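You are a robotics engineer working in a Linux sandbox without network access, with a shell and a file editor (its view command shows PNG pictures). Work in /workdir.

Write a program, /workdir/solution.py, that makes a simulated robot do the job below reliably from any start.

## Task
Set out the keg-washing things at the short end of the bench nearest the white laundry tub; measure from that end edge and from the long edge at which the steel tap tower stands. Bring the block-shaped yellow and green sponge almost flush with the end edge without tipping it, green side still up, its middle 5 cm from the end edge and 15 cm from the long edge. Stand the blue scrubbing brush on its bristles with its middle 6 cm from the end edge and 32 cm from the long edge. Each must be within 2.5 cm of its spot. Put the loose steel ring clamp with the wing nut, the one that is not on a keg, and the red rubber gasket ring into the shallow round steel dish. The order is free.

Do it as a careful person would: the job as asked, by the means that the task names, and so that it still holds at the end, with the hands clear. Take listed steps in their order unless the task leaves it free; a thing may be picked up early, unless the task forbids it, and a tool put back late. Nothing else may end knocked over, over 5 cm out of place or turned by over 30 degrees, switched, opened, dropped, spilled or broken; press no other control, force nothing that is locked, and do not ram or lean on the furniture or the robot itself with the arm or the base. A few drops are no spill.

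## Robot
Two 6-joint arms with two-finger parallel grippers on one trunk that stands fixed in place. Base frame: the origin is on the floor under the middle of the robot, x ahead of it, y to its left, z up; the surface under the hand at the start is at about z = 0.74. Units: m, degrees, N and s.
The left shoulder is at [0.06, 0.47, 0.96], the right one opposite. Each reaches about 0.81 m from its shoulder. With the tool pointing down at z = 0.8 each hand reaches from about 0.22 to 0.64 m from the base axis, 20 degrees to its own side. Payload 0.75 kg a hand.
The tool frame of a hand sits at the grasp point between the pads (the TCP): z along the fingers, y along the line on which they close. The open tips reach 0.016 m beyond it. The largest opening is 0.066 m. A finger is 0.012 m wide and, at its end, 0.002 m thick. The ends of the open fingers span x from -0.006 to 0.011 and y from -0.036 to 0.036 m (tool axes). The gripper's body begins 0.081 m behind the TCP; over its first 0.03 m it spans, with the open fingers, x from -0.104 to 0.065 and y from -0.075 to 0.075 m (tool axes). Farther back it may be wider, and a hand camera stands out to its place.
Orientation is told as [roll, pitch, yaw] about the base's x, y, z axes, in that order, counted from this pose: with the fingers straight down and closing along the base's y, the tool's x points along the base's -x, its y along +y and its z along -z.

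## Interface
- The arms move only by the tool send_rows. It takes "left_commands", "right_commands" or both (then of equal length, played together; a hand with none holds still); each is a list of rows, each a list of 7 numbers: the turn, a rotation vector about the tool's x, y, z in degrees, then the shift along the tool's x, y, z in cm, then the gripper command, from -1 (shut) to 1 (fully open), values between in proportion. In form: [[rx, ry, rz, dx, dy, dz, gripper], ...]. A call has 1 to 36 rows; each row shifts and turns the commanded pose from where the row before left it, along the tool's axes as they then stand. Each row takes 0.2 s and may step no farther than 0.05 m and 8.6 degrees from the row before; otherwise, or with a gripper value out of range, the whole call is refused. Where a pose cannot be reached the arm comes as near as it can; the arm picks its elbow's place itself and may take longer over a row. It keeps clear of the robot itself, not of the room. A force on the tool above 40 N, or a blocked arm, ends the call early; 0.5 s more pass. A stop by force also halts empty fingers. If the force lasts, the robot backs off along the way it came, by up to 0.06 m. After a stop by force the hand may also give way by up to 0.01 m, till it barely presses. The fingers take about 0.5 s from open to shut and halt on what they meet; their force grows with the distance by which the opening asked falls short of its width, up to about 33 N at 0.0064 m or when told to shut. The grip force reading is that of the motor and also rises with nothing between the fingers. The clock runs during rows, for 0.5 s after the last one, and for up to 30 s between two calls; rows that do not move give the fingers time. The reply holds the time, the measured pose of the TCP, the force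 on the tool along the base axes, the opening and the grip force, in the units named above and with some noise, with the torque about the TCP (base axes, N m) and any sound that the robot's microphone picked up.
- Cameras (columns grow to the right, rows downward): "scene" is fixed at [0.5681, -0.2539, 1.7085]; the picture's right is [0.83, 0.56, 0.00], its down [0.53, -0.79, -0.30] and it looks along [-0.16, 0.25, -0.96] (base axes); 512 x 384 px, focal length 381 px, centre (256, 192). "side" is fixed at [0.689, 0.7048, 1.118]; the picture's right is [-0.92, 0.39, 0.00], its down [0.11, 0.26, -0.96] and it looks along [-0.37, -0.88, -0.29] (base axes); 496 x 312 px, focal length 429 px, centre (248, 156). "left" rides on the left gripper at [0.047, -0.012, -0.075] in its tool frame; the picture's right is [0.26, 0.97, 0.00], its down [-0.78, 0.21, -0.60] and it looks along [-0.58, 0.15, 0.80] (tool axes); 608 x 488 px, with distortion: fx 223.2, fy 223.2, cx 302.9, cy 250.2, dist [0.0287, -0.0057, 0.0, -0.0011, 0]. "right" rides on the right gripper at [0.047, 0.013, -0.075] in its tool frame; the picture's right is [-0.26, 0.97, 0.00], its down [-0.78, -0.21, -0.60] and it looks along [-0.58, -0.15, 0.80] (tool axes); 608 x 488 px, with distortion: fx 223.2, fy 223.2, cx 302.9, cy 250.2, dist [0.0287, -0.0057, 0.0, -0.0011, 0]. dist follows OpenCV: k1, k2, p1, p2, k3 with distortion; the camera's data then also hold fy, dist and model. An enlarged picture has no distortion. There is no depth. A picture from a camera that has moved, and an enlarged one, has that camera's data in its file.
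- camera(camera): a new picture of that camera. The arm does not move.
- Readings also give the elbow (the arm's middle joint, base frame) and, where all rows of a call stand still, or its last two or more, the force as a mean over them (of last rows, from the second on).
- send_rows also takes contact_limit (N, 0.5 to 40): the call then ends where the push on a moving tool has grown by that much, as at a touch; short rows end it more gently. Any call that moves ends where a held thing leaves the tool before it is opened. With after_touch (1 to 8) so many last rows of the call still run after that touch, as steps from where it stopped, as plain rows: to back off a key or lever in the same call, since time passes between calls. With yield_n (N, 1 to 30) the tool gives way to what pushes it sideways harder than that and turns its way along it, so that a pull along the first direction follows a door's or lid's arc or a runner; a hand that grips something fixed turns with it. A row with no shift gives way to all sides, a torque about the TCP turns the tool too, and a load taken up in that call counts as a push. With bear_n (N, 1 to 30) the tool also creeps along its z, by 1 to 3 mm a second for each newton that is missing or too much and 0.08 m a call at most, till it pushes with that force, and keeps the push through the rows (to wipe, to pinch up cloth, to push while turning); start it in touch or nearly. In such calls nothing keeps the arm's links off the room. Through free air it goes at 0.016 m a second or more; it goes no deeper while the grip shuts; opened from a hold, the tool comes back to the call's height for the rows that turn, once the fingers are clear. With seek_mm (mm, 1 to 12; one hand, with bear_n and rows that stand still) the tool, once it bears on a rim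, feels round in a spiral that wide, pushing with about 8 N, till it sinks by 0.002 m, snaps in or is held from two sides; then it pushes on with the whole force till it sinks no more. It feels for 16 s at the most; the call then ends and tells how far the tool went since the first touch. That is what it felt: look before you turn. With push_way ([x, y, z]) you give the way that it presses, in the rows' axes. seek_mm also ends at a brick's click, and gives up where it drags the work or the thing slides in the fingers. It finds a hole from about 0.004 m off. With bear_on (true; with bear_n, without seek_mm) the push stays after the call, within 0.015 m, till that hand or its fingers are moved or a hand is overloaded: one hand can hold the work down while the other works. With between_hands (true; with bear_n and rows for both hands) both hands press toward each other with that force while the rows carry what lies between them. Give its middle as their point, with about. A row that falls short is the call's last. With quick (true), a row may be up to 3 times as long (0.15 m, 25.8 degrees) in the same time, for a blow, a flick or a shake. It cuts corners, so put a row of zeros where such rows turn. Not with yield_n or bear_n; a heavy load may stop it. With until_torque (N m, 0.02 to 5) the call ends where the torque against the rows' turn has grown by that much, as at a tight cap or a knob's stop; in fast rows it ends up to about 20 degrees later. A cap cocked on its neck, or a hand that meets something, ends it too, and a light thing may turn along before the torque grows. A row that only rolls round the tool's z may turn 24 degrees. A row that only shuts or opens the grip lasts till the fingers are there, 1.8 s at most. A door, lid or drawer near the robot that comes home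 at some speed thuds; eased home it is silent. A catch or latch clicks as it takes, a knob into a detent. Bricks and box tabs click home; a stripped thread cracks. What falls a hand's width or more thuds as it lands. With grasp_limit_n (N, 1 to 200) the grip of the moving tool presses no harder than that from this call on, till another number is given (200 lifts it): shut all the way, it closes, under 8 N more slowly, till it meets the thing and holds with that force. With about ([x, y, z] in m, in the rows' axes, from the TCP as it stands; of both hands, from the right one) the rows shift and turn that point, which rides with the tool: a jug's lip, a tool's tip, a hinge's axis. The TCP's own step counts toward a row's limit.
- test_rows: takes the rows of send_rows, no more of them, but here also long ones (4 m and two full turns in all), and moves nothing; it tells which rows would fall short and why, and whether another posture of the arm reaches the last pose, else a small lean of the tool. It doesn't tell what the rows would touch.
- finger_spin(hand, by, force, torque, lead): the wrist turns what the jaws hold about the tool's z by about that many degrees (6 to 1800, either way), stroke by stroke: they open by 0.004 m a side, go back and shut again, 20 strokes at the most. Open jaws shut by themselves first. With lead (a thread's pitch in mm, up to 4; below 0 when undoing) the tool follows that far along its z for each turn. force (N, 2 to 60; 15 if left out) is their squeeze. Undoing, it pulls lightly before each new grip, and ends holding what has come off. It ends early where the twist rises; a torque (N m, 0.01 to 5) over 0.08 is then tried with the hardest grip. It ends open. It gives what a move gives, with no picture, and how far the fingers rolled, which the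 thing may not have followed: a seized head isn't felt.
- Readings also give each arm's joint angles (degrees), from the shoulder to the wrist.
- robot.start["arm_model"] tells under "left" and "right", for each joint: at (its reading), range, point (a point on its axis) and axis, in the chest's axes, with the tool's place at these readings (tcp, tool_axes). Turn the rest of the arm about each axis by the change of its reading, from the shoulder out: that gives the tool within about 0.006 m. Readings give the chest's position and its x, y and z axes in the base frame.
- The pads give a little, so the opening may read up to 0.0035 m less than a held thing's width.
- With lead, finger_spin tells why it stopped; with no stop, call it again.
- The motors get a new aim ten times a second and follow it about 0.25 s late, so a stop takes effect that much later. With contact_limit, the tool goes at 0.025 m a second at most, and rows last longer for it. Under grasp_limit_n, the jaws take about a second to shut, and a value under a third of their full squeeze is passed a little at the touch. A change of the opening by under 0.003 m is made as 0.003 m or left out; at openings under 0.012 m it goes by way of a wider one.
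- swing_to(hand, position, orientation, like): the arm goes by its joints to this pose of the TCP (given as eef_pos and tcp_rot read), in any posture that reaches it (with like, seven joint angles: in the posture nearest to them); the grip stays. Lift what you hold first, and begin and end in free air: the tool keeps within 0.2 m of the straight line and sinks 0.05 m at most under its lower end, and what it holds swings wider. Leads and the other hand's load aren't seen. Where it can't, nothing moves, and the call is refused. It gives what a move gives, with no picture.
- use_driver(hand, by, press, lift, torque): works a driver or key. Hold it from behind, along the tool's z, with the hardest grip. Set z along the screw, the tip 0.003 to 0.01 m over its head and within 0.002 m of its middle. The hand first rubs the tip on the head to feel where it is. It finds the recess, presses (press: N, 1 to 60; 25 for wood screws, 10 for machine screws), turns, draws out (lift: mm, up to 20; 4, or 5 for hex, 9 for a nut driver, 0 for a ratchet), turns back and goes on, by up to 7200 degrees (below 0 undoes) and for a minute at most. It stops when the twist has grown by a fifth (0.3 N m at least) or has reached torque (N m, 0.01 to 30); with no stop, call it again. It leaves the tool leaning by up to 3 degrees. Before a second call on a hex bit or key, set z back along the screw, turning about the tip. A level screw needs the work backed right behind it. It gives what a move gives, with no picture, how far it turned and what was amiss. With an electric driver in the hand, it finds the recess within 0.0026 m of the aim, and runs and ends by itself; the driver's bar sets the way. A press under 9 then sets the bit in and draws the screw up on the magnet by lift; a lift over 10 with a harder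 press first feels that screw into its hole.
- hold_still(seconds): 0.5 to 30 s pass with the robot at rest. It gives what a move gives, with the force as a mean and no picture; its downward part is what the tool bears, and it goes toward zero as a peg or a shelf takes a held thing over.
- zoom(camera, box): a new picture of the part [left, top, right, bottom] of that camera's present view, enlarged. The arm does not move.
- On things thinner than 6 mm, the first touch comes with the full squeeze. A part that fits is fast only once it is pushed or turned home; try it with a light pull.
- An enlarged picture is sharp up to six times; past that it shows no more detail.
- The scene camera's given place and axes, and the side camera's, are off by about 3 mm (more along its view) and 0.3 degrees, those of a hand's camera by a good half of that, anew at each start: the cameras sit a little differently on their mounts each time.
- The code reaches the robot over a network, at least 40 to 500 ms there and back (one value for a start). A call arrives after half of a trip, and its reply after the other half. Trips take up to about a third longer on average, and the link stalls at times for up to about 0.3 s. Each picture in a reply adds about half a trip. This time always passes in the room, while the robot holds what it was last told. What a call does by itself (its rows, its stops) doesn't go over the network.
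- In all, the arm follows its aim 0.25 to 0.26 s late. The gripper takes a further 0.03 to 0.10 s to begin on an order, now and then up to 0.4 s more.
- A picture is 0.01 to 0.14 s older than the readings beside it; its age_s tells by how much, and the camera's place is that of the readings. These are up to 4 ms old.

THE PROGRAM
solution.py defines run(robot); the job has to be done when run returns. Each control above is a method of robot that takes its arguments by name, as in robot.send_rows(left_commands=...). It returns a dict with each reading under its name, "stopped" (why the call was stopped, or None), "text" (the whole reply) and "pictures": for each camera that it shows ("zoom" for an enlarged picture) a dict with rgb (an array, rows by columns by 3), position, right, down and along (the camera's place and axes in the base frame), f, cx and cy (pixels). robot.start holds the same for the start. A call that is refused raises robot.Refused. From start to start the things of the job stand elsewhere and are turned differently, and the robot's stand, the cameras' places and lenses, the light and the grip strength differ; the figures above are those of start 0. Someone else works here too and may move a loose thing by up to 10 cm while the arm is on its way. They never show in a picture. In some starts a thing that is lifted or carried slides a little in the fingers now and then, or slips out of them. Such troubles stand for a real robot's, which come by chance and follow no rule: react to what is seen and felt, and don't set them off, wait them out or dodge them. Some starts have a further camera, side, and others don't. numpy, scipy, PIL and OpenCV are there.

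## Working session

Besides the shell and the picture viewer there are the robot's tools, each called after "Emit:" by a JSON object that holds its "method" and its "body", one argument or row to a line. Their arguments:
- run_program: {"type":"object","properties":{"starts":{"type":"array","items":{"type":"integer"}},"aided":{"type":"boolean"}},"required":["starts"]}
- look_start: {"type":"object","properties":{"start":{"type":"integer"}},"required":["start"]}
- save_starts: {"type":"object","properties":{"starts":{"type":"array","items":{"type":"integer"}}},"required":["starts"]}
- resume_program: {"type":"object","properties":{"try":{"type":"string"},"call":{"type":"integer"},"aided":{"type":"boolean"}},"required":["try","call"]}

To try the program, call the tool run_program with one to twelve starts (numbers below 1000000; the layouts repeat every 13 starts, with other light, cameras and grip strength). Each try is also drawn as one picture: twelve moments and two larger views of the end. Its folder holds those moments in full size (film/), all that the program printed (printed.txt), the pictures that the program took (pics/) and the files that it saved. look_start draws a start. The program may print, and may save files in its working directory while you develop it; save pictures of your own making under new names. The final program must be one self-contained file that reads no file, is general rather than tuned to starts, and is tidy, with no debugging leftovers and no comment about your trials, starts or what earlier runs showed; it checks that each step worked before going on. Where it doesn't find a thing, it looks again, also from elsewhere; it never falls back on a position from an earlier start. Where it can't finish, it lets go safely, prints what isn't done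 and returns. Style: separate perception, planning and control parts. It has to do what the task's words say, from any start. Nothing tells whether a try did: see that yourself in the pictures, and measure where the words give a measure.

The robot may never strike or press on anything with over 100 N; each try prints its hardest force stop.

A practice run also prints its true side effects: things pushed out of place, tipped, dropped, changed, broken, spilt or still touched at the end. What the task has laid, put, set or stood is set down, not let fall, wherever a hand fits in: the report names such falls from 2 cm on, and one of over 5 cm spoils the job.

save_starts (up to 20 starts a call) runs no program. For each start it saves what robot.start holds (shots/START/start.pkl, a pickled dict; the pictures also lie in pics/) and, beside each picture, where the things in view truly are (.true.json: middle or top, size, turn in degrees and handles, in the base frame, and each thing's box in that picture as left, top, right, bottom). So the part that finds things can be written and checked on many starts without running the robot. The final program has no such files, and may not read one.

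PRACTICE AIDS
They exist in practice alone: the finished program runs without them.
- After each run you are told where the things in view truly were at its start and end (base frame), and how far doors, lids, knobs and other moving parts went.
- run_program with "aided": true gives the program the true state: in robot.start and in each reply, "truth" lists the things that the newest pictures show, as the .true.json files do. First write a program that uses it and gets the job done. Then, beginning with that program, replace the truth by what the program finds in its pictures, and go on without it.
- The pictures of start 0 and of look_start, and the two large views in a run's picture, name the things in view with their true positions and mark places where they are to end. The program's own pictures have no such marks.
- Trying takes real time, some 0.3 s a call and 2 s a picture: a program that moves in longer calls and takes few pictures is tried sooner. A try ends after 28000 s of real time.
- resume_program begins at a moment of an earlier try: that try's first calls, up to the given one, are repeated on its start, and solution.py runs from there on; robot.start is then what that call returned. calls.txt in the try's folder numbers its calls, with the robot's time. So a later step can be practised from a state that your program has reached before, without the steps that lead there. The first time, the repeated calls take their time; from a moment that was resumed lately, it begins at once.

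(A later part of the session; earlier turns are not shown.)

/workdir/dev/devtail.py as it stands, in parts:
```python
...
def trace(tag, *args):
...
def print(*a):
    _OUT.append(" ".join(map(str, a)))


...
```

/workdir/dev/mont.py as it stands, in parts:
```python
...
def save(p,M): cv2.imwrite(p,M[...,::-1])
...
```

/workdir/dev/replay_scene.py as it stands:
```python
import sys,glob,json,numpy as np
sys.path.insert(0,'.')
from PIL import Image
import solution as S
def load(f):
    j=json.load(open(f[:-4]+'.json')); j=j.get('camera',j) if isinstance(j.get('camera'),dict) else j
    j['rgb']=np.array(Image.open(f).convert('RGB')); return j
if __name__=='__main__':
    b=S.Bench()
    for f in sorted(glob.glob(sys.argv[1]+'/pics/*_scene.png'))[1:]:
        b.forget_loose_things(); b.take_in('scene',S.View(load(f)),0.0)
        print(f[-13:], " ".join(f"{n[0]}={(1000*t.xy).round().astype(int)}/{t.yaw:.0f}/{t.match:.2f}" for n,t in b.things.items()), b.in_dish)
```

Emit:
{"method": "run_program", "body": {
  "starts": [418959,510003,520009,530012,540017,550021,560029]
}}

```text
start 418959: the program ran to its end; ended at 304 s after 158 calls; force stops 0; side effects: none; picture: runs/034_start418959/film.png
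truly, at the start (base frame, m): sponge middle [0.341, 0.281, 0.756]; scrubbing brush middle [0.618, 0.172, 0.782], turned -180.0 degrees; spare clamp middle [0.334, -0.146, 0.749], turned 168.0 degrees; steel parts dish middle [0.556, 0.034, 0.76], turned 180.0 degrees; red spare gasket middle [0.398, 0.009, 0.742], turned 126.0 degrees; small keg clamp jaw middle [0.433, -0.299, 1.057], turned to -0.2 degrees (shut 0.0, open 115.0); small keg gas post middle [0.416, -0.312, 1.081], turned to 0.0 degrees (shut 0.0, open 180.0); small keg clamp wing nut middle [0.481, -0.291, 1.057], turned to 4.8 degrees (shut 0.0, open 2520.0); spare clamp swing bolt middle [0.287, -0.158, 0.75], turned to 0.1 degrees (shut 0.0, open 95.0); spare clamp wing nut middle [0.281, -0.188, 0.75], turned to 46.0 degrees (shut 0.0, open 2520.0); spare clamp jaw middle [0.329, -0.183, 0.749], turned to -0.1 degrees (shut 0.0, open 115.0); small keg middle [0.43, -0.32, 0.898], turned 90.0 degrees
truly, at the end (base frame, m): sponge middle [0.421, 0.334, 0.756]; scrubbing brush middle [0.596, 0.325, 0.782], turned 180.0 degrees; spare clamp middle [0.545, 0.071, 0.756], turned -158.0 degrees; steel parts dish middle [0.553, 0.041, 0.76], turned 178.0 degrees; red spare gasket middle [0.548, 0.067, 0.744], turned 111.0 degrees; small keg gas post middle [0.416, -0.312, 1.081], turned to 0.0 degrees (shut 0.0, open 180.0); small keg clamp jaw middle [0.433, -0.299, 1.057], turned to -0.2 degrees (shut 0.0, open 115.0); small keg clamp middle [0.43, -0.337, 1.057], turned -8.0 degrees; small keg cap middle [0.43, -0.321, 0.983], turned 90.0 degrees; small keg clamp wing nut middle [0.481, -0.291, 1.057], turned to 4.8 degrees (shut 0.0, open 2520.0); small keg middle [0.43, -0.32, 0.898],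 turned 90.0 degrees
truly, parts that move: small keg clamp jaw turns from 0 (shut) to 115 (open) degrees: -0.2 at the start, -0.2 to -0.2 on the way, -0.2 at the end; small keg gas post turns from 0 (shut) to 180 (open) degrees: 0 at the start, 0 to 0 on the way, 0 at the end; small keg clamp wing nut turns from 0 (shut) to 2520 (open) degrees: 4.8 at the start, 4.8 to 4.8 on the way, 4.8 at the end; spare clamp swing bolt turns from 0 (shut) to 95 (open) degrees: 0.1 at the start, -0 to 0.1 on the way, -0 at the end; spare clamp wing nut turns from 0 (shut) to 2520 (open) degrees: 46 at the start, 46 to 47 on the way, 47 at the end; spare clamp jaw turns from 0 (shut) to 115 (open) degrees: -0.1 at the start, -0.1 to -0 on the way, -0 at the end; dial turns from 0 (shut) to 355 (open) degrees: 0 at the start, 0 to 0 on the way, 0 at the end; spare clamp washer slides from 0 (shut) to 10 (open) mm: 0.2 at the start, 0.2 to 0.2 on the way, 0.2 at the end
all done

start 510003: the program ran to its end; ended at 258 s after 158 calls; force stops 0; side effects: none; picture: runs/034_start510003/film.png
truly, at the start (base frame, m): sponge middle [0.38, 0.103, 0.756]; bench top [0.55, -0.515, 0.74], turned 90.0 degrees; scrubbing brush middle [0.598, 0.057, 0.782], turned -180.0 degrees; spare clamp middle [0.35, -0.29, 0.749], turned 163.0 degrees; steel parts dish middle [0.626, -0.151, 0.76], turned -105.0 degrees; red spare gasket middle [0.438, -0.214, 0.742], turned 58.0 degrees; spare clamp swing bolt middle [0.302, -0.298, 0.75], turned to 0.1 degrees (shut 0.0, open 95.0); small keg clamp jaw middle [0.433, -0.449, 1.057], turned to -0.2 degrees (shut 0.0, open 115.0); small keg clamp wing nut middle [0.481, -0.441, 1.057], turned to 4.7 degrees (shut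 0.0, open 2520.0); spare clamp jaw middle [0.341, -0.327, 0.749], turned to -0.1 degrees (shut 0.0, open 115.0); spare clamp wing nut middle [0.293, -0.327, 0.75], turned to 46.0 degrees (shut 0.0, open 2520.0); small keg gas post middle [0.416, -0.462, 1.081], turned to 0.0 degrees (shut 0.0, open 180.0); small keg cap middle [0.43, -0.471, 0.983], turned 90.0 degrees; small keg middle [0.43, -0.47, 0.898], turned 90.0 degrees; small keg clamp middle [0.43, -0.487, 1.057], turned -8.0 degrees; small keg beer post middle [0.455, -0.498, 1.194], turned to 0.0 degrees (shut 0.0, open 180.0)
truly, at the end (base frame, m): sponge middle [0.426, 0.183, 0.756]; bench top [0.55, -0.515, 0.74], turned 90.0 degrees; scrubbing brush middle [0.594, 0.172, 0.782], turned -179.0 degrees; spare clamp middle [0.6, -0.126, 0.756], turned -125.0 degrees; steel parts dish middle [0.622, -0.146, 0.76], turned -107.0 degrees; red spare gasket middle [0.597, -0.137, 0.744], turned 95.0 degrees; small keg gas post middle [0.416, -0.462, 1.081], turned to 0.0 degrees (shut 0.0, open 180.0); small keg clamp jaw middle [0.433, -0.449, 1.057], turned to -0.2 degrees (shut 0.0, open 115.0); small keg cap middle [0.43, -0.471, 0.983], turned 90.0 degrees; small keg clamp middle [0.43, -0.487, 1.057], turned -8.0 degrees; small keg clamp wing nut middle [0.481, -0.441, 1.057], turned to 4.7 degrees (shut 0.0, open 2520.0); small keg middle [0.43, -0.47, 0.898], turned 90.0 degrees
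truly, parts that move: spare clamp swing bolt turns from 0 (shut) to 95 (open) degrees: 0.1 at the start, -0 to 0.1 on the way, -0 at the end; small keg clamp jaw turns from 0 (shut) to 115 (open) degrees: -0.2 at the start, -0.2 to -0.2 on the way, -0.2 at the end; small keg clamp wing nut turns from 0 (shut) to 2520 (open) degrees: 4.7 at the start, 4.7 to 4.7 on the way, 4.7 at the end; spare clamp jaw turns from 0 (shut) to 115 (open) degrees: -0.1 at the start, -0.1 to -0 on the way, -0 at the end; spare clamp wing nut turns from 0 (shut) to 2520 (open) degrees: 46 at the start, 46 to 46.9 on the way, 46.9 at the end; small keg gas post turns from 0 (shut) to 180 (open) degrees: 0 at the start, 0 to 0 on the way, 0 at the end; small keg beer post turns from 0 (shut) to 180 (open) degrees: 0 at the start, 0 to 0 on the way, 0 at the end; dial turns from 0 (shut) to 355 (open) degrees: 0 at the start, 0 to 0 on the way, 0 at the end
all done

start 520009: the program ran to its end; ended at 337 s after 173 calls; force stops 0; side effects: none; picture: runs/034_start520009/film.png
truly, at the start (base frame, m): sponge middle [0.435, 0.009, 0.756]; scrubbing brush middle [0.58, 0.034, 0.782], turned -180.0 degrees; spare clamp middle [0.483, -0.187, 0.749], turned 58.0 degrees; steel parts dish middle [0.645, -0.237, 0.76], turned 170.0 degrees; red spare gasket middle [0.363, -0.161, 0.742], turned 131.0 degrees; small keg clamp jaw middle [0.483, -0.449, 1.057], turned to -0.2 degrees (shut 0.0, open 115.0); small keg gas post middle [0.467, -0.462, 1.081], turned to 0.0 degrees (shut 0.0, open 180.0); spare clamp jaw middle [0.45, -0.169, 0.749], turned to -0.1 degrees (shut 0.0, open 115.0); spare clamp wing nut middle [0.462, -0.122, 0.75], turned to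 45.7 degrees (shut 0.0, open 2520.0); small keg clamp wing nut middle [0.531, -0.441, 1.057], turned to 4.8 degrees (shut 0.0, open 2520.0); small keg cap middle [0.48, -0.471, 0.983], turned 90.0 degrees; spare clamp swing bolt middle [0.488, -0.138, 0.75], turned to 0.1 degrees (shut 0.0, open 95.0); small keg clamp middle [0.48, -0.486, 1.057], turned -8.0 degrees; small keg clamp swing bolt middle [0.526, -0.471, 1.057], turned to 0.1 degrees (shut 0.0, open 95.0); small keg middle [0.48, -0.47, 0.898], turned 90.0 degrees
truly, at the end (base frame, m): sponge middle [0.475, 0.179, 0.756]; scrubbing brush middle [0.649, 0.173, 0.782], turned 179.0 degrees; spare clamp middle [0.619, -0.253, 0.757], turned -49.0 degrees; steel parts dish middle [0.645, -0.237, 0.76], turned 170.0 degrees; red spare gasket middle [0.626, -0.242, 0.744], turned 128.0 degrees; small keg gas post middle [0.467, -0.462, 1.081], turned to 0.0 degrees (shut 0.0, open 180.0); small keg clamp jaw middle [0.483, -0.449, 1.057], turned to -0.2 degrees (shut 0.0, open 115.0)
truly, parts that move: small keg clamp jaw turns from 0 (shut) to 115 (open) degrees: -0.2 at the start, -0.2 to -0.2 on the way, -0.2 at the end; small keg gas post turns from 0 (shut) to 180 (open) degrees: 0 at the start, 0 to 0 on the way, 0 at the end; spare clamp jaw turns from 0 (shut) to 115 (open) degrees: -0.1 at the start, -0.1 to -0 on the way, -0 at the end; spare clamp wing nut turns from 0 (shut) to 2520 (open) degrees: 45.7 at the start, 45.7 to 46.6 on the way, 46.6 at the end; small keg clamp wing nut turns from 0 (shut) to 2520 (open) degrees: 4.8 at the start, 4.8 to 4.8 on the way, 4.8 at the end; spare clamp swing bolt turns from 0 (shut) to 95 (open) degrees: 0.1 at the start, -0 to 0.1 on the way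, -0 at the end; small keg clamp swing bolt turns from 0 (shut) to 95 (open) degrees: 0.1 at the start, 0.1 to 0.1 on the way, 0.1 at the end; spare clamp washer slides from 0 (shut) to 10 (open) mm: 0.2 at the start, 0.2 to 0.2 on the way, 0.2 at the end
gasket: the gasket is not where it was
all done

start 530012: the program ran to its end; ended at 219 s after 137 calls; force stops 0; side effects: none; picture: runs/034_start530012/film.png
truly, at the start (base frame, m): sponge middle [0.42, 0.146, 0.756]; bench top [0.55, -0.465, 0.74], turned 90.0 degrees; scrubbing brush middle [0.573, 0.105, 0.782], turned -180.0 degrees; spare clamp middle [0.35, -0.145, 0.749], turned -164.0 degrees; steel parts dish middle [0.585, -0.073, 0.76], turned -174.0 degrees; red spare gasket middle [0.334, -0.011, 0.742], turned 57.0 degrees; spare clamp jaw middle [0.363, -0.181, 0.749], turned to -0.1 degrees (shut 0.0, open 115.0); spare clamp swing bolt middle [0.314, -0.178, 0.75], turned to 0.1 degrees (shut 0.0, open 95.0); spare clamp wing nut middle [0.322, -0.208, 0.75], turned to 46.1 degrees (shut 0.0, open 2520.0); small keg clamp jaw middle [0.433, -0.399, 1.057], turned to -0.2 degrees (shut 0.0, open 115.0); small keg clamp wing nut middle [0.481, -0.391, 1.057], turned to 4.7 degrees (shut 0.0, open 2520.0); small keg cap middle [0.43, -0.421, 0.983], turned 90.0 degrees; small keg gas post middle [0.416, -0.412, 1.081], turned to 0.0 degrees (shut 0.0, open 180.0); small keg middle [0.43, -0.42, 0.898], turned 90.0 degrees; small keg clamp swing bolt middle [0.476, -0.422, 1.057], turned to 0.1 degrees (shut 0.0, open 95.0); small keg clamp middle [0.43, -0.437, 1.057], turned -8.0 degrees
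truly, at the end (base frame, m): sponge middle [0.42, 0.236, 0.756]; bench top [0.55, -0.465, 0.74], turned 90.0 degrees; scrubbing brush middle [0.592, 0.226, 0.782], turned -179.0 degrees; spare clamp middle [0.554, -0.066, 0.755], turned -108.0 degrees; steel parts dish middle [0.582, -0.079, 0.76], turned -174.0 degrees; red spare gasket middle [0.578, -0.084, 0.744], turned 98.0 degrees; small keg gas post middle [0.416, -0.412, 1.081], turned to 0.0 degrees (shut 0.0, open 180.0); small keg clamp jaw middle [0.433, -0.399, 1.057], turned to -0.2 degrees (shut 0.0, open 115.0); small keg cap middle [0.43, -0.421, 0.983], turned 90.0 degrees; small keg clamp middle [0.43, -0.437, 1.057], turned -8.0 degrees; small keg clamp wing nut middle [0.481, -0.391, 1.057], turned to 4.7 degrees (shut 0.0, open 2520.0); small keg clamp swing bolt middle [0.476, -0.422, 1.057], turned to 0.1 degrees (shut 0.0, open 95.0); small keg middle [0.43, -0.42, 0.898], turned 90.0 degrees
truly, parts that move: spare clamp jaw turns from 0 (shut) to 115 (open) degrees: -0.1 at the start, -0.1 to -0 on the way, -0 at the end; spare clamp swing bolt turns from 0 (shut) to 95 (open) degrees: 0.1 at the start, -0 to 0.1 on the way, -0 at the end; spare clamp wing nut turns from 0 (shut) to 2520 (open) degrees: 46.1 at the start, 46.1 to 46.8 on the way, 46.8 at the end; small keg clamp jaw turns from 0 (shut) to 115 (open) degrees: -0.2 at the start, -0.2 to -0.2 on the way, -0.2 at the end; small keg clamp wing nut turns from 0 (shut) to 2520 (open) degrees: 4.7 at the start, 4.7 to 4.7 on the way, 4.7 at the end; small keg gas post turns from 0 (shut) to 180 (open) degrees: 0 at the start, 0 to 0 on the way, 0 at the end; small keg clamp swing bolt turns from 0 (shut) to 95 (open) degrees: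 0.1 at the start, 0.1 to 0.1 on the way, 0.1 at the end; spare clamp washer slides from 0 (shut) to 10 (open) mm: 0.2 at the start, 0.2 to 0.2 on the way, 0.2 at the end
all done

start 540017: the program ran to its end; ended at 350 s after 174 calls; force stops 0; side effects: none; picture: runs/034_start540017/film.png
truly, at the start (base frame, m): sponge middle [0.304, 0.195, 0.756]; bench top [0.55, -0.415, 0.74], turned 90.0 degrees; scrubbing brush middle [0.58, 0.167, 0.782], turned -180.0 degrees; spare clamp middle [0.327, -0.188, 0.749], turned -174.0 degrees; steel parts dish middle [0.599, -0.059, 0.76], turned 127.0 degrees; red spare gasket middle [0.348, 0.041, 0.742], turned -8.0 degrees; small keg clamp jaw middle [0.433, -0.349, 1.057], turned to -0.2 degrees (shut 0.0, open 115.0); small keg gas post middle [0.416, -0.362, 1.081], turned to 0.0 degrees (shut 0.0, open 180.0); spare clamp swing bolt middle [0.286, -0.214, 0.75], turned to 0.1 degrees (shut 0.0, open 95.0); small keg clamp wing nut middle [0.481, -0.341, 1.057], turned to 4.8 degrees (shut 0.0, open 2520.0); spare clamp jaw middle [0.334, -0.226, 0.749], turned to -0.1 degrees (shut 0.0, open 115.0); spare clamp wing nut middle [0.29, -0.245, 0.75], turned to 45.9 degrees (shut 0.0, open 2520.0); small keg cap middle [0.43, -0.371, 0.983], turned 90.0 degrees; small keg clamp middle [0.43, -0.387, 1.057], turned -8.0 degrees; small keg clamp swing bolt middle [0.476, -0.372, 1.057], turned to 0.1 degrees (shut 0.0, open 95.0); small keg middle [0.43, -0.37, 0.898], turned 90.0 degrees
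truly, at the end (base frame, m): sponge middle [0.421, 0.285, 0.756]; bench top [0.55, -0.415, 0.74], turned 90.0 degrees; scrubbing brush middle [0.59, 0.274, 0.782], turned -180.0 degrees; spare clamp middle [0.568, -0.038, 0.754], turned -119.0 degrees; steel parts dish middle [0.594, -0.056, 0.76], turned 126.0 degrees; red spare gasket middle [0.577, -0.069, 0.744], turned -26.0 degrees; small keg gas post middle [0.416, -0.362, 1.081], turned to 0.0 degrees (shut 0.0, open 180.0); small keg clamp jaw middle [0.433, -0.349, 1.057], turned to -0.2 degrees (shut 0.0, open 115.0); small keg clamp middle [0.43, -0.387, 1.057], turned -8.0 degrees; small keg cap middle [0.43, -0.371, 0.983], turned 90.0 degrees; small keg clamp wing nut middle [0.481, -0.341, 1.057], turned to 4.8 degrees (shut 0.0, open 2520.0); small keg clamp swing bolt middle [0.476, -0.372, 1.057], turned to 0.1 degrees (shut 0.0, open 95.0); small keg middle [0.43, -0.37, 0.898], turned 90.0 degrees; small keg beer post middle [0.455, -0.398, 1.194], turned to 0.0 degrees (shut 0.0, open 180.0)
truly, parts that move: small keg clamp jaw turns from 0 (shut) to 115 (open) degrees: -0.2 at the start, -0.2 to -0.2 on the way, -0.2 at the end; small keg gas post turns from 0 (shut) to 180 (open) degrees: 0 at the start, 0 to 0 on the way, 0 at the end; spare clamp swing bolt turns from 0 (shut) to 95 (open) degrees: 0.1 at the start, -0 to 0.1 on the way, -0 at the end; small keg clamp wing nut turns from 0 (shut) to 2520 (open) degrees: 4.8 at the start, 4.8 to 4.8 on the way, 4.8 at the end; spare clamp jaw turns from 0 (shut) to 115 (open) degrees: -0.1 at the start, -0.1 to -0 on the way, -0 at the end; spare clamp wing nut turns from 0 (shut) to 2520 (open) degrees: 45.9 at the start, 45.9 to 46.8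 on the way, 46.8 at the end; small keg clamp swing bolt turns from 0 (shut) to 95 (open) degrees: 0.1 at the start, 0.1 to 0.1 on the way, 0.1 at the end; small keg beer post turns from 0 (shut) to 180 (open) degrees: 0 at the start, 0 to 0 on the way, 0 at the end
gasket: the gasket is not where it was
all done

start 550021: the program ran to its end; ended at 251 s after 163 calls; force stops 0; side effects: none; picture: runs/034_start550021/film.png
truly, at the start (base frame, m): sponge middle [0.362, 0.158, 0.756]; bench top [0.55, -0.465, 0.74], turned 90.0 degrees; scrubbing brush middle [0.59, 0.073, 0.782], turned -180.0 degrees; spare clamp middle [0.356, -0.257, 0.749], turned 8.0 degrees; steel parts dish middle [0.614, -0.17, 0.76], turned 167.0 degrees; red spare gasket middle [0.36, -0.052, 0.742], turned -127.0 degrees; spare clamp jaw middle [0.348, -0.22, 0.749], turned to -0.1 degrees (shut 0.0, open 115.0); spare clamp wing nut middle [0.392, -0.2, 0.75], turned to 45.9 degrees (shut 0.0, open 2520.0); small keg clamp jaw middle [0.433, -0.399, 1.057], turned to -0.2 degrees (shut 0.0, open 115.0); small keg gas post middle [0.417, -0.412, 1.081], turned to 0.0 degrees (shut 0.0, open 180.0); spare clamp swing bolt middle [0.397, -0.23, 0.75], turned to 0.1 degrees (shut 0.0, open 95.0); small keg clamp wing nut middle [0.481, -0.391, 1.057], turned to 4.8 degrees (shut 0.0, open 2520.0); small keg cap middle [0.43, -0.421, 0.983], turned 90.0 degrees; small keg clamp middle [0.43, -0.436, 1.057], turned -8.0 degrees; small keg clamp swing bolt middle [0.476, -0.421, 1.057], turned to 0.1 degrees (shut 0.0, open 95.0); small keg middle [0.43, -0.42, 0.898], turned 90.0 degrees
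truly, at the end (base frame, m): sponge middle [0.417, 0.234, 0.756]; bench top [0.55, -0.465, 0.74], turned 90.0 degrees; scrubbing brush middle [0.595, 0.226, 0.782], turned 179.0 degrees; spare clamp middle [0.586, -0.188, 0.755], turned -23.0 degrees; steel parts dish middle [0.603, -0.166, 0.76], turned 166.0 degrees; red spare gasket middle [0.578, -0.167, 0.745], turned -163.0 degrees; small keg gas post middle [0.417, -0.412, 1.081], turned to 0.0 degrees (shut 0.0, open 180.0); small keg clamp jaw middle [0.433, -0.399, 1.057], turned to -0.2 degrees (shut 0.0, open 115.0); small keg cap middle [0.43, -0.421, 0.983], turned 90.0 degrees; small keg clamp middle [0.43, -0.436, 1.057], turned -8.0 degrees; small keg clamp wing nut middle [0.481, -0.391, 1.057], turned to 4.8 degrees (shut 0.0, open 2520.0); small keg clamp swing bolt middle [0.476, -0.421, 1.057], turned to 0.1 degrees (shut 0.0, open 95.0); small keg middle [0.43, -0.42, 0.898], turned 90.0 degrees; small keg beer post middle [0.455, -0.448, 1.194], turned to 0.0 degrees (shut 0.0, open 180.0)
truly, parts that move: spare clamp jaw turns from 0 (shut) to 115 (open) degrees: -0.1 at the start, -0.1 to -0 on the way, -0 at the end; spare clamp wing nut turns from 0 (shut) to 2520 (open) degrees: 45.9 at the start, 45.9 to 46.5 on the way, 46.5 at the end; small keg clamp jaw turns from 0 (shut) to 115 (open) degrees: -0.2 at the start, -0.2 to -0.2 on the way, -0.2 at the end; small keg gas post turns from 0 (shut) to 180 (open) degrees: 0 at the start, 0 to 0 on the way, 0 at the end; spare clamp swing bolt turns from 0 (shut) to 95 (open) degrees: 0.1 at the start, -0 to 0.1 on the way, -0 at the end; small keg clamp wing nut turns from 0 (shut) to 2520 (open) degrees: 4.8 at the start, 4.8 to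 4.8 on the way, 4.8 at the end; small keg clamp swing bolt turns from 0 (shut) to 95 (open) degrees: 0.1 at the start, 0.1 to 0.1 on the way, 0.1 at the end; spare clamp washer slides from 0 (shut) to 10 (open) mm: 0.2 at the start, 0.2 to 0.2 on the way, 0.2 at the end
all done

start 560029: the program ran to its end; ended at 216 s after 137 calls; force stops 0; side effects: none; picture: runs/034_start560029/film.png
truly, at the start (base frame, m): sponge middle [0.42, 0.146, 0.756]; bench top [0.55, -0.465, 0.74], turned 90.0 degrees; scrubbing brush middle [0.573, 0.105, 0.782], turned -180.0 degrees; spare clamp middle [0.35, -0.146, 0.749], turned -164.0 degrees; steel parts dish middle [0.585, -0.073, 0.76], turned -174.0 degrees; red spare gasket middle [0.334, -0.011, 0.742], turned 57.0 degrees; spare clamp jaw middle [0.363, -0.181, 0.749], turned to -0.1 degrees (shut 0.0, open 115.0); spare clamp swing bolt middle [0.314, -0.178, 0.75], turned to 0.1 degrees (shut 0.0, open 95.0); spare clamp wing nut middle [0.322, -0.208, 0.75], turned to 45.8 degrees (shut 0.0, open 2520.0); small keg clamp jaw middle [0.433, -0.399, 1.057], turned to -0.2 degrees (shut 0.0, open 115.0); small keg clamp wing nut middle [0.481, -0.391, 1.057], turned to 4.7 degrees (shut 0.0, open 2520.0); small keg cap middle [0.43, -0.421, 0.983], turned 90.0 degrees; small keg gas post middle [0.416, -0.412, 1.081], turned to 0.0 degrees (shut 0.0, open 180.0); small keg middle [0.43, -0.42, 0.898], turned 90.0 degrees; small keg clamp middle [0.43, -0.437, 1.057], turned -8.0 degrees
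truly, at the end (base frame, m): sponge middle [0.42, 0.234, 0.756]; bench top [0.55, -0.465, 0.74], turned 90.0 degrees; scrubbing brush middle [0.598, 0.221, 0.782], turned 180.0 degrees; spare clamp middle [0.556, -0.065, 0.756], turned -106.0 degrees; steel parts dish middle [0.583, -0.076, 0.76], turned -174.0 degrees; red spare gasket middle [0.561, -0.08, 0.744], turned 100.0 degrees; small keg gas post middle [0.416, -0.412, 1.081], turned to 0.0 degrees (shut 0.0, open 180.0); small keg clamp jaw middle [0.433, -0.399, 1.057], turned to -0.2 degrees (shut 0.0, open 115.0); small keg cap middle [0.43, -0.421, 0.983], turned 90.0 degrees; small keg clamp middle [0.43, -0.437, 1.057], turned -8.0 degrees; small keg clamp wing nut middle [0.481, -0.391, 1.057], turned to 4.7 degrees (shut 0.0, open 2520.0); small keg middle [0.43, -0.42, 0.898], turned 90.0 degrees
truly, parts that move: spare clamp jaw turns from 0 (shut) to 115 (open) degrees: -0.1 at the start, -0.1 to -0 on the way, -0 at the end; spare clamp swing bolt turns from 0 (shut) to 95 (open) degrees: 0.1 at the start, -0 to 0.1 on the way, -0 at the end; spare clamp wing nut turns from 0 (shut) to 2520 (open) degrees: 45.8 at the start, 45.8 to 46.5 on the way, 46.5 at the end; small keg clamp jaw turns from 0 (shut) to 115 (open) degrees: -0.2 at the start, -0.2 to -0.2 on the way, -0.2 at the end; small keg clamp wing nut turns from 0 (shut) to 2520 (open) degrees: 4.7 at the start, 4.7 to 4.7 on the way, 4.7 at the end; small keg gas post turns from 0 (shut) to 180 (open) degrees: 0 at the start, 0 to 0 on the way, 0 at the end; spare clamp washer slides from 0 (shut) to 10 (open) mm: 0.2 at the start, 0.2 to 0.2 on the way, 0.2 at the end; dial turns from 0 (shut) to 355 (open) degrees: 0 at the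 start, 0 to 0 on the way, 0 at the end
all done
```

```bash
cd /workdir && python - <<'EOF'
import numpy as np,glob
from PIL import Image
R={418959:((.55,-.365),(.421,.334),(.596,.325)),510003:((.55,-.515),(.426,.183),(.594,.172)),
520009:((.6,-.515),(.475,.179),(.649,.173)),530012:((.55,-.465),(.42,.236),(.592,.226)),
540017:((.55,-.415),(.421,.285),(.59,.274)),550021:((.55,-.465),(.417,.234),(.595,.226)),
560029:((.55,-.465),(.42,.234),(.598,.221)),311710:((.6,-.515),(.473,.178),(.645,.173))}
ims=[]
for s,v in R.items():
    b,sp,br=map(np.array,v); c=b+(-.28,.75); n=lambda x:round(1000*np.linalg.norm(x))
    print(s,'sponge',n(sp-c-(.15,-.05)),'brush',n(br-c-(.32,-.06)))
    ims.append(Image.open(sorted(glob.glob(f'runs/03[24]_start{s}/pics/*_scene.png'))[-1]).convert('RGB').resize((400,300)))
W=Image.new('RGB',(1600,600))
for k,i in enumerate(ims): W.paste(i,(400*(k%4),300*(k//4)))
W.save('/tmp/m.png')
EOF
cmp solution.py runs/034_start560029/solution.py && cmp solution.py runs/033_start400010/solution.py && echo "same file as run"; grep -c "trace(\|imwrite\|open(\|pickle\|truth" solution.py; awk 'length>120' solution.py | wc -l; for s in 520009 540017; do python dev/replay_scene.py runs/034_start$s | head -2 | grep -o "g=[^/]*" | tr '\n' ' '; echo; done
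```

```text
418959 sponge 1 brush 6
510003 sponge 6 brush 5
520009 sponge 8 brush 9
530012 sponge 1 brush 2
540017 sponge 1 brush 1
550021 sponge 3 brush 5
560029 sponge 1 brush 9
311710 sponge 8 brush 5
same file as run
0
0
g=[ 370 -163] g=[ 383 -261] 
g=[345  41] g=[349  96] 
```

View /tmp/m.png

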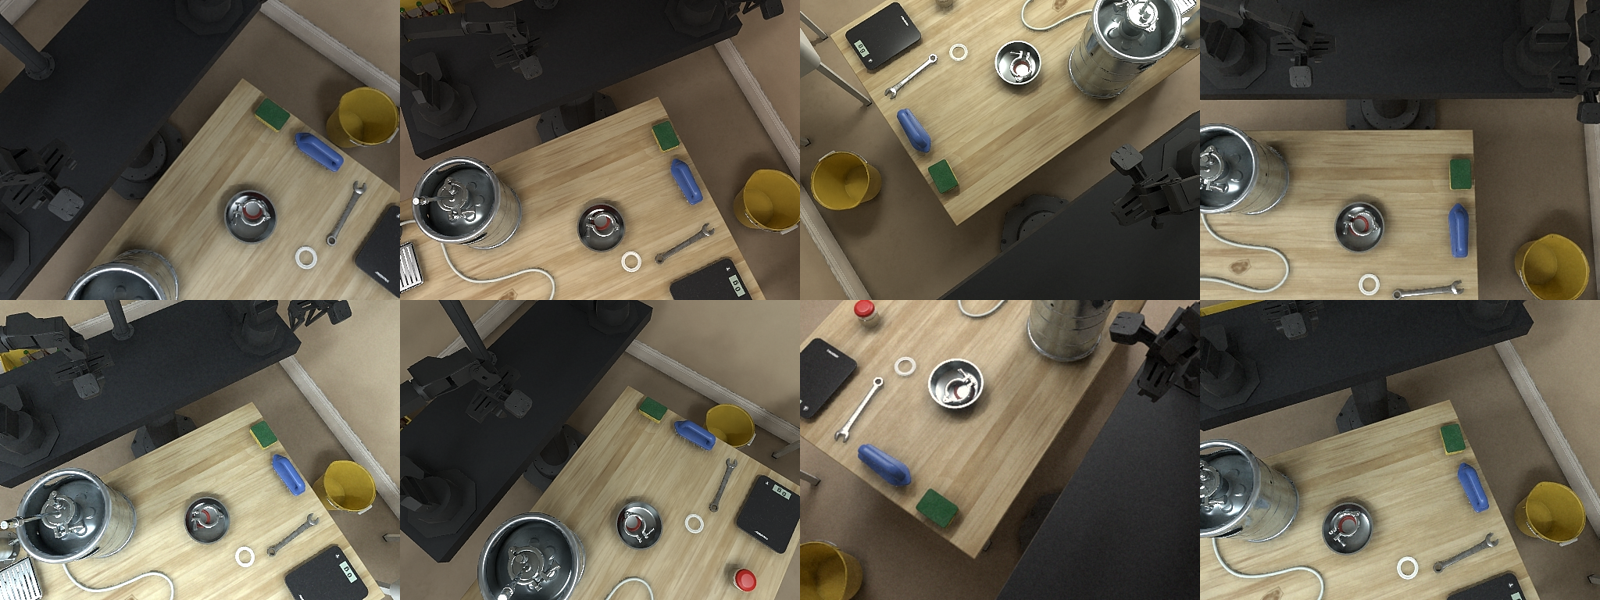

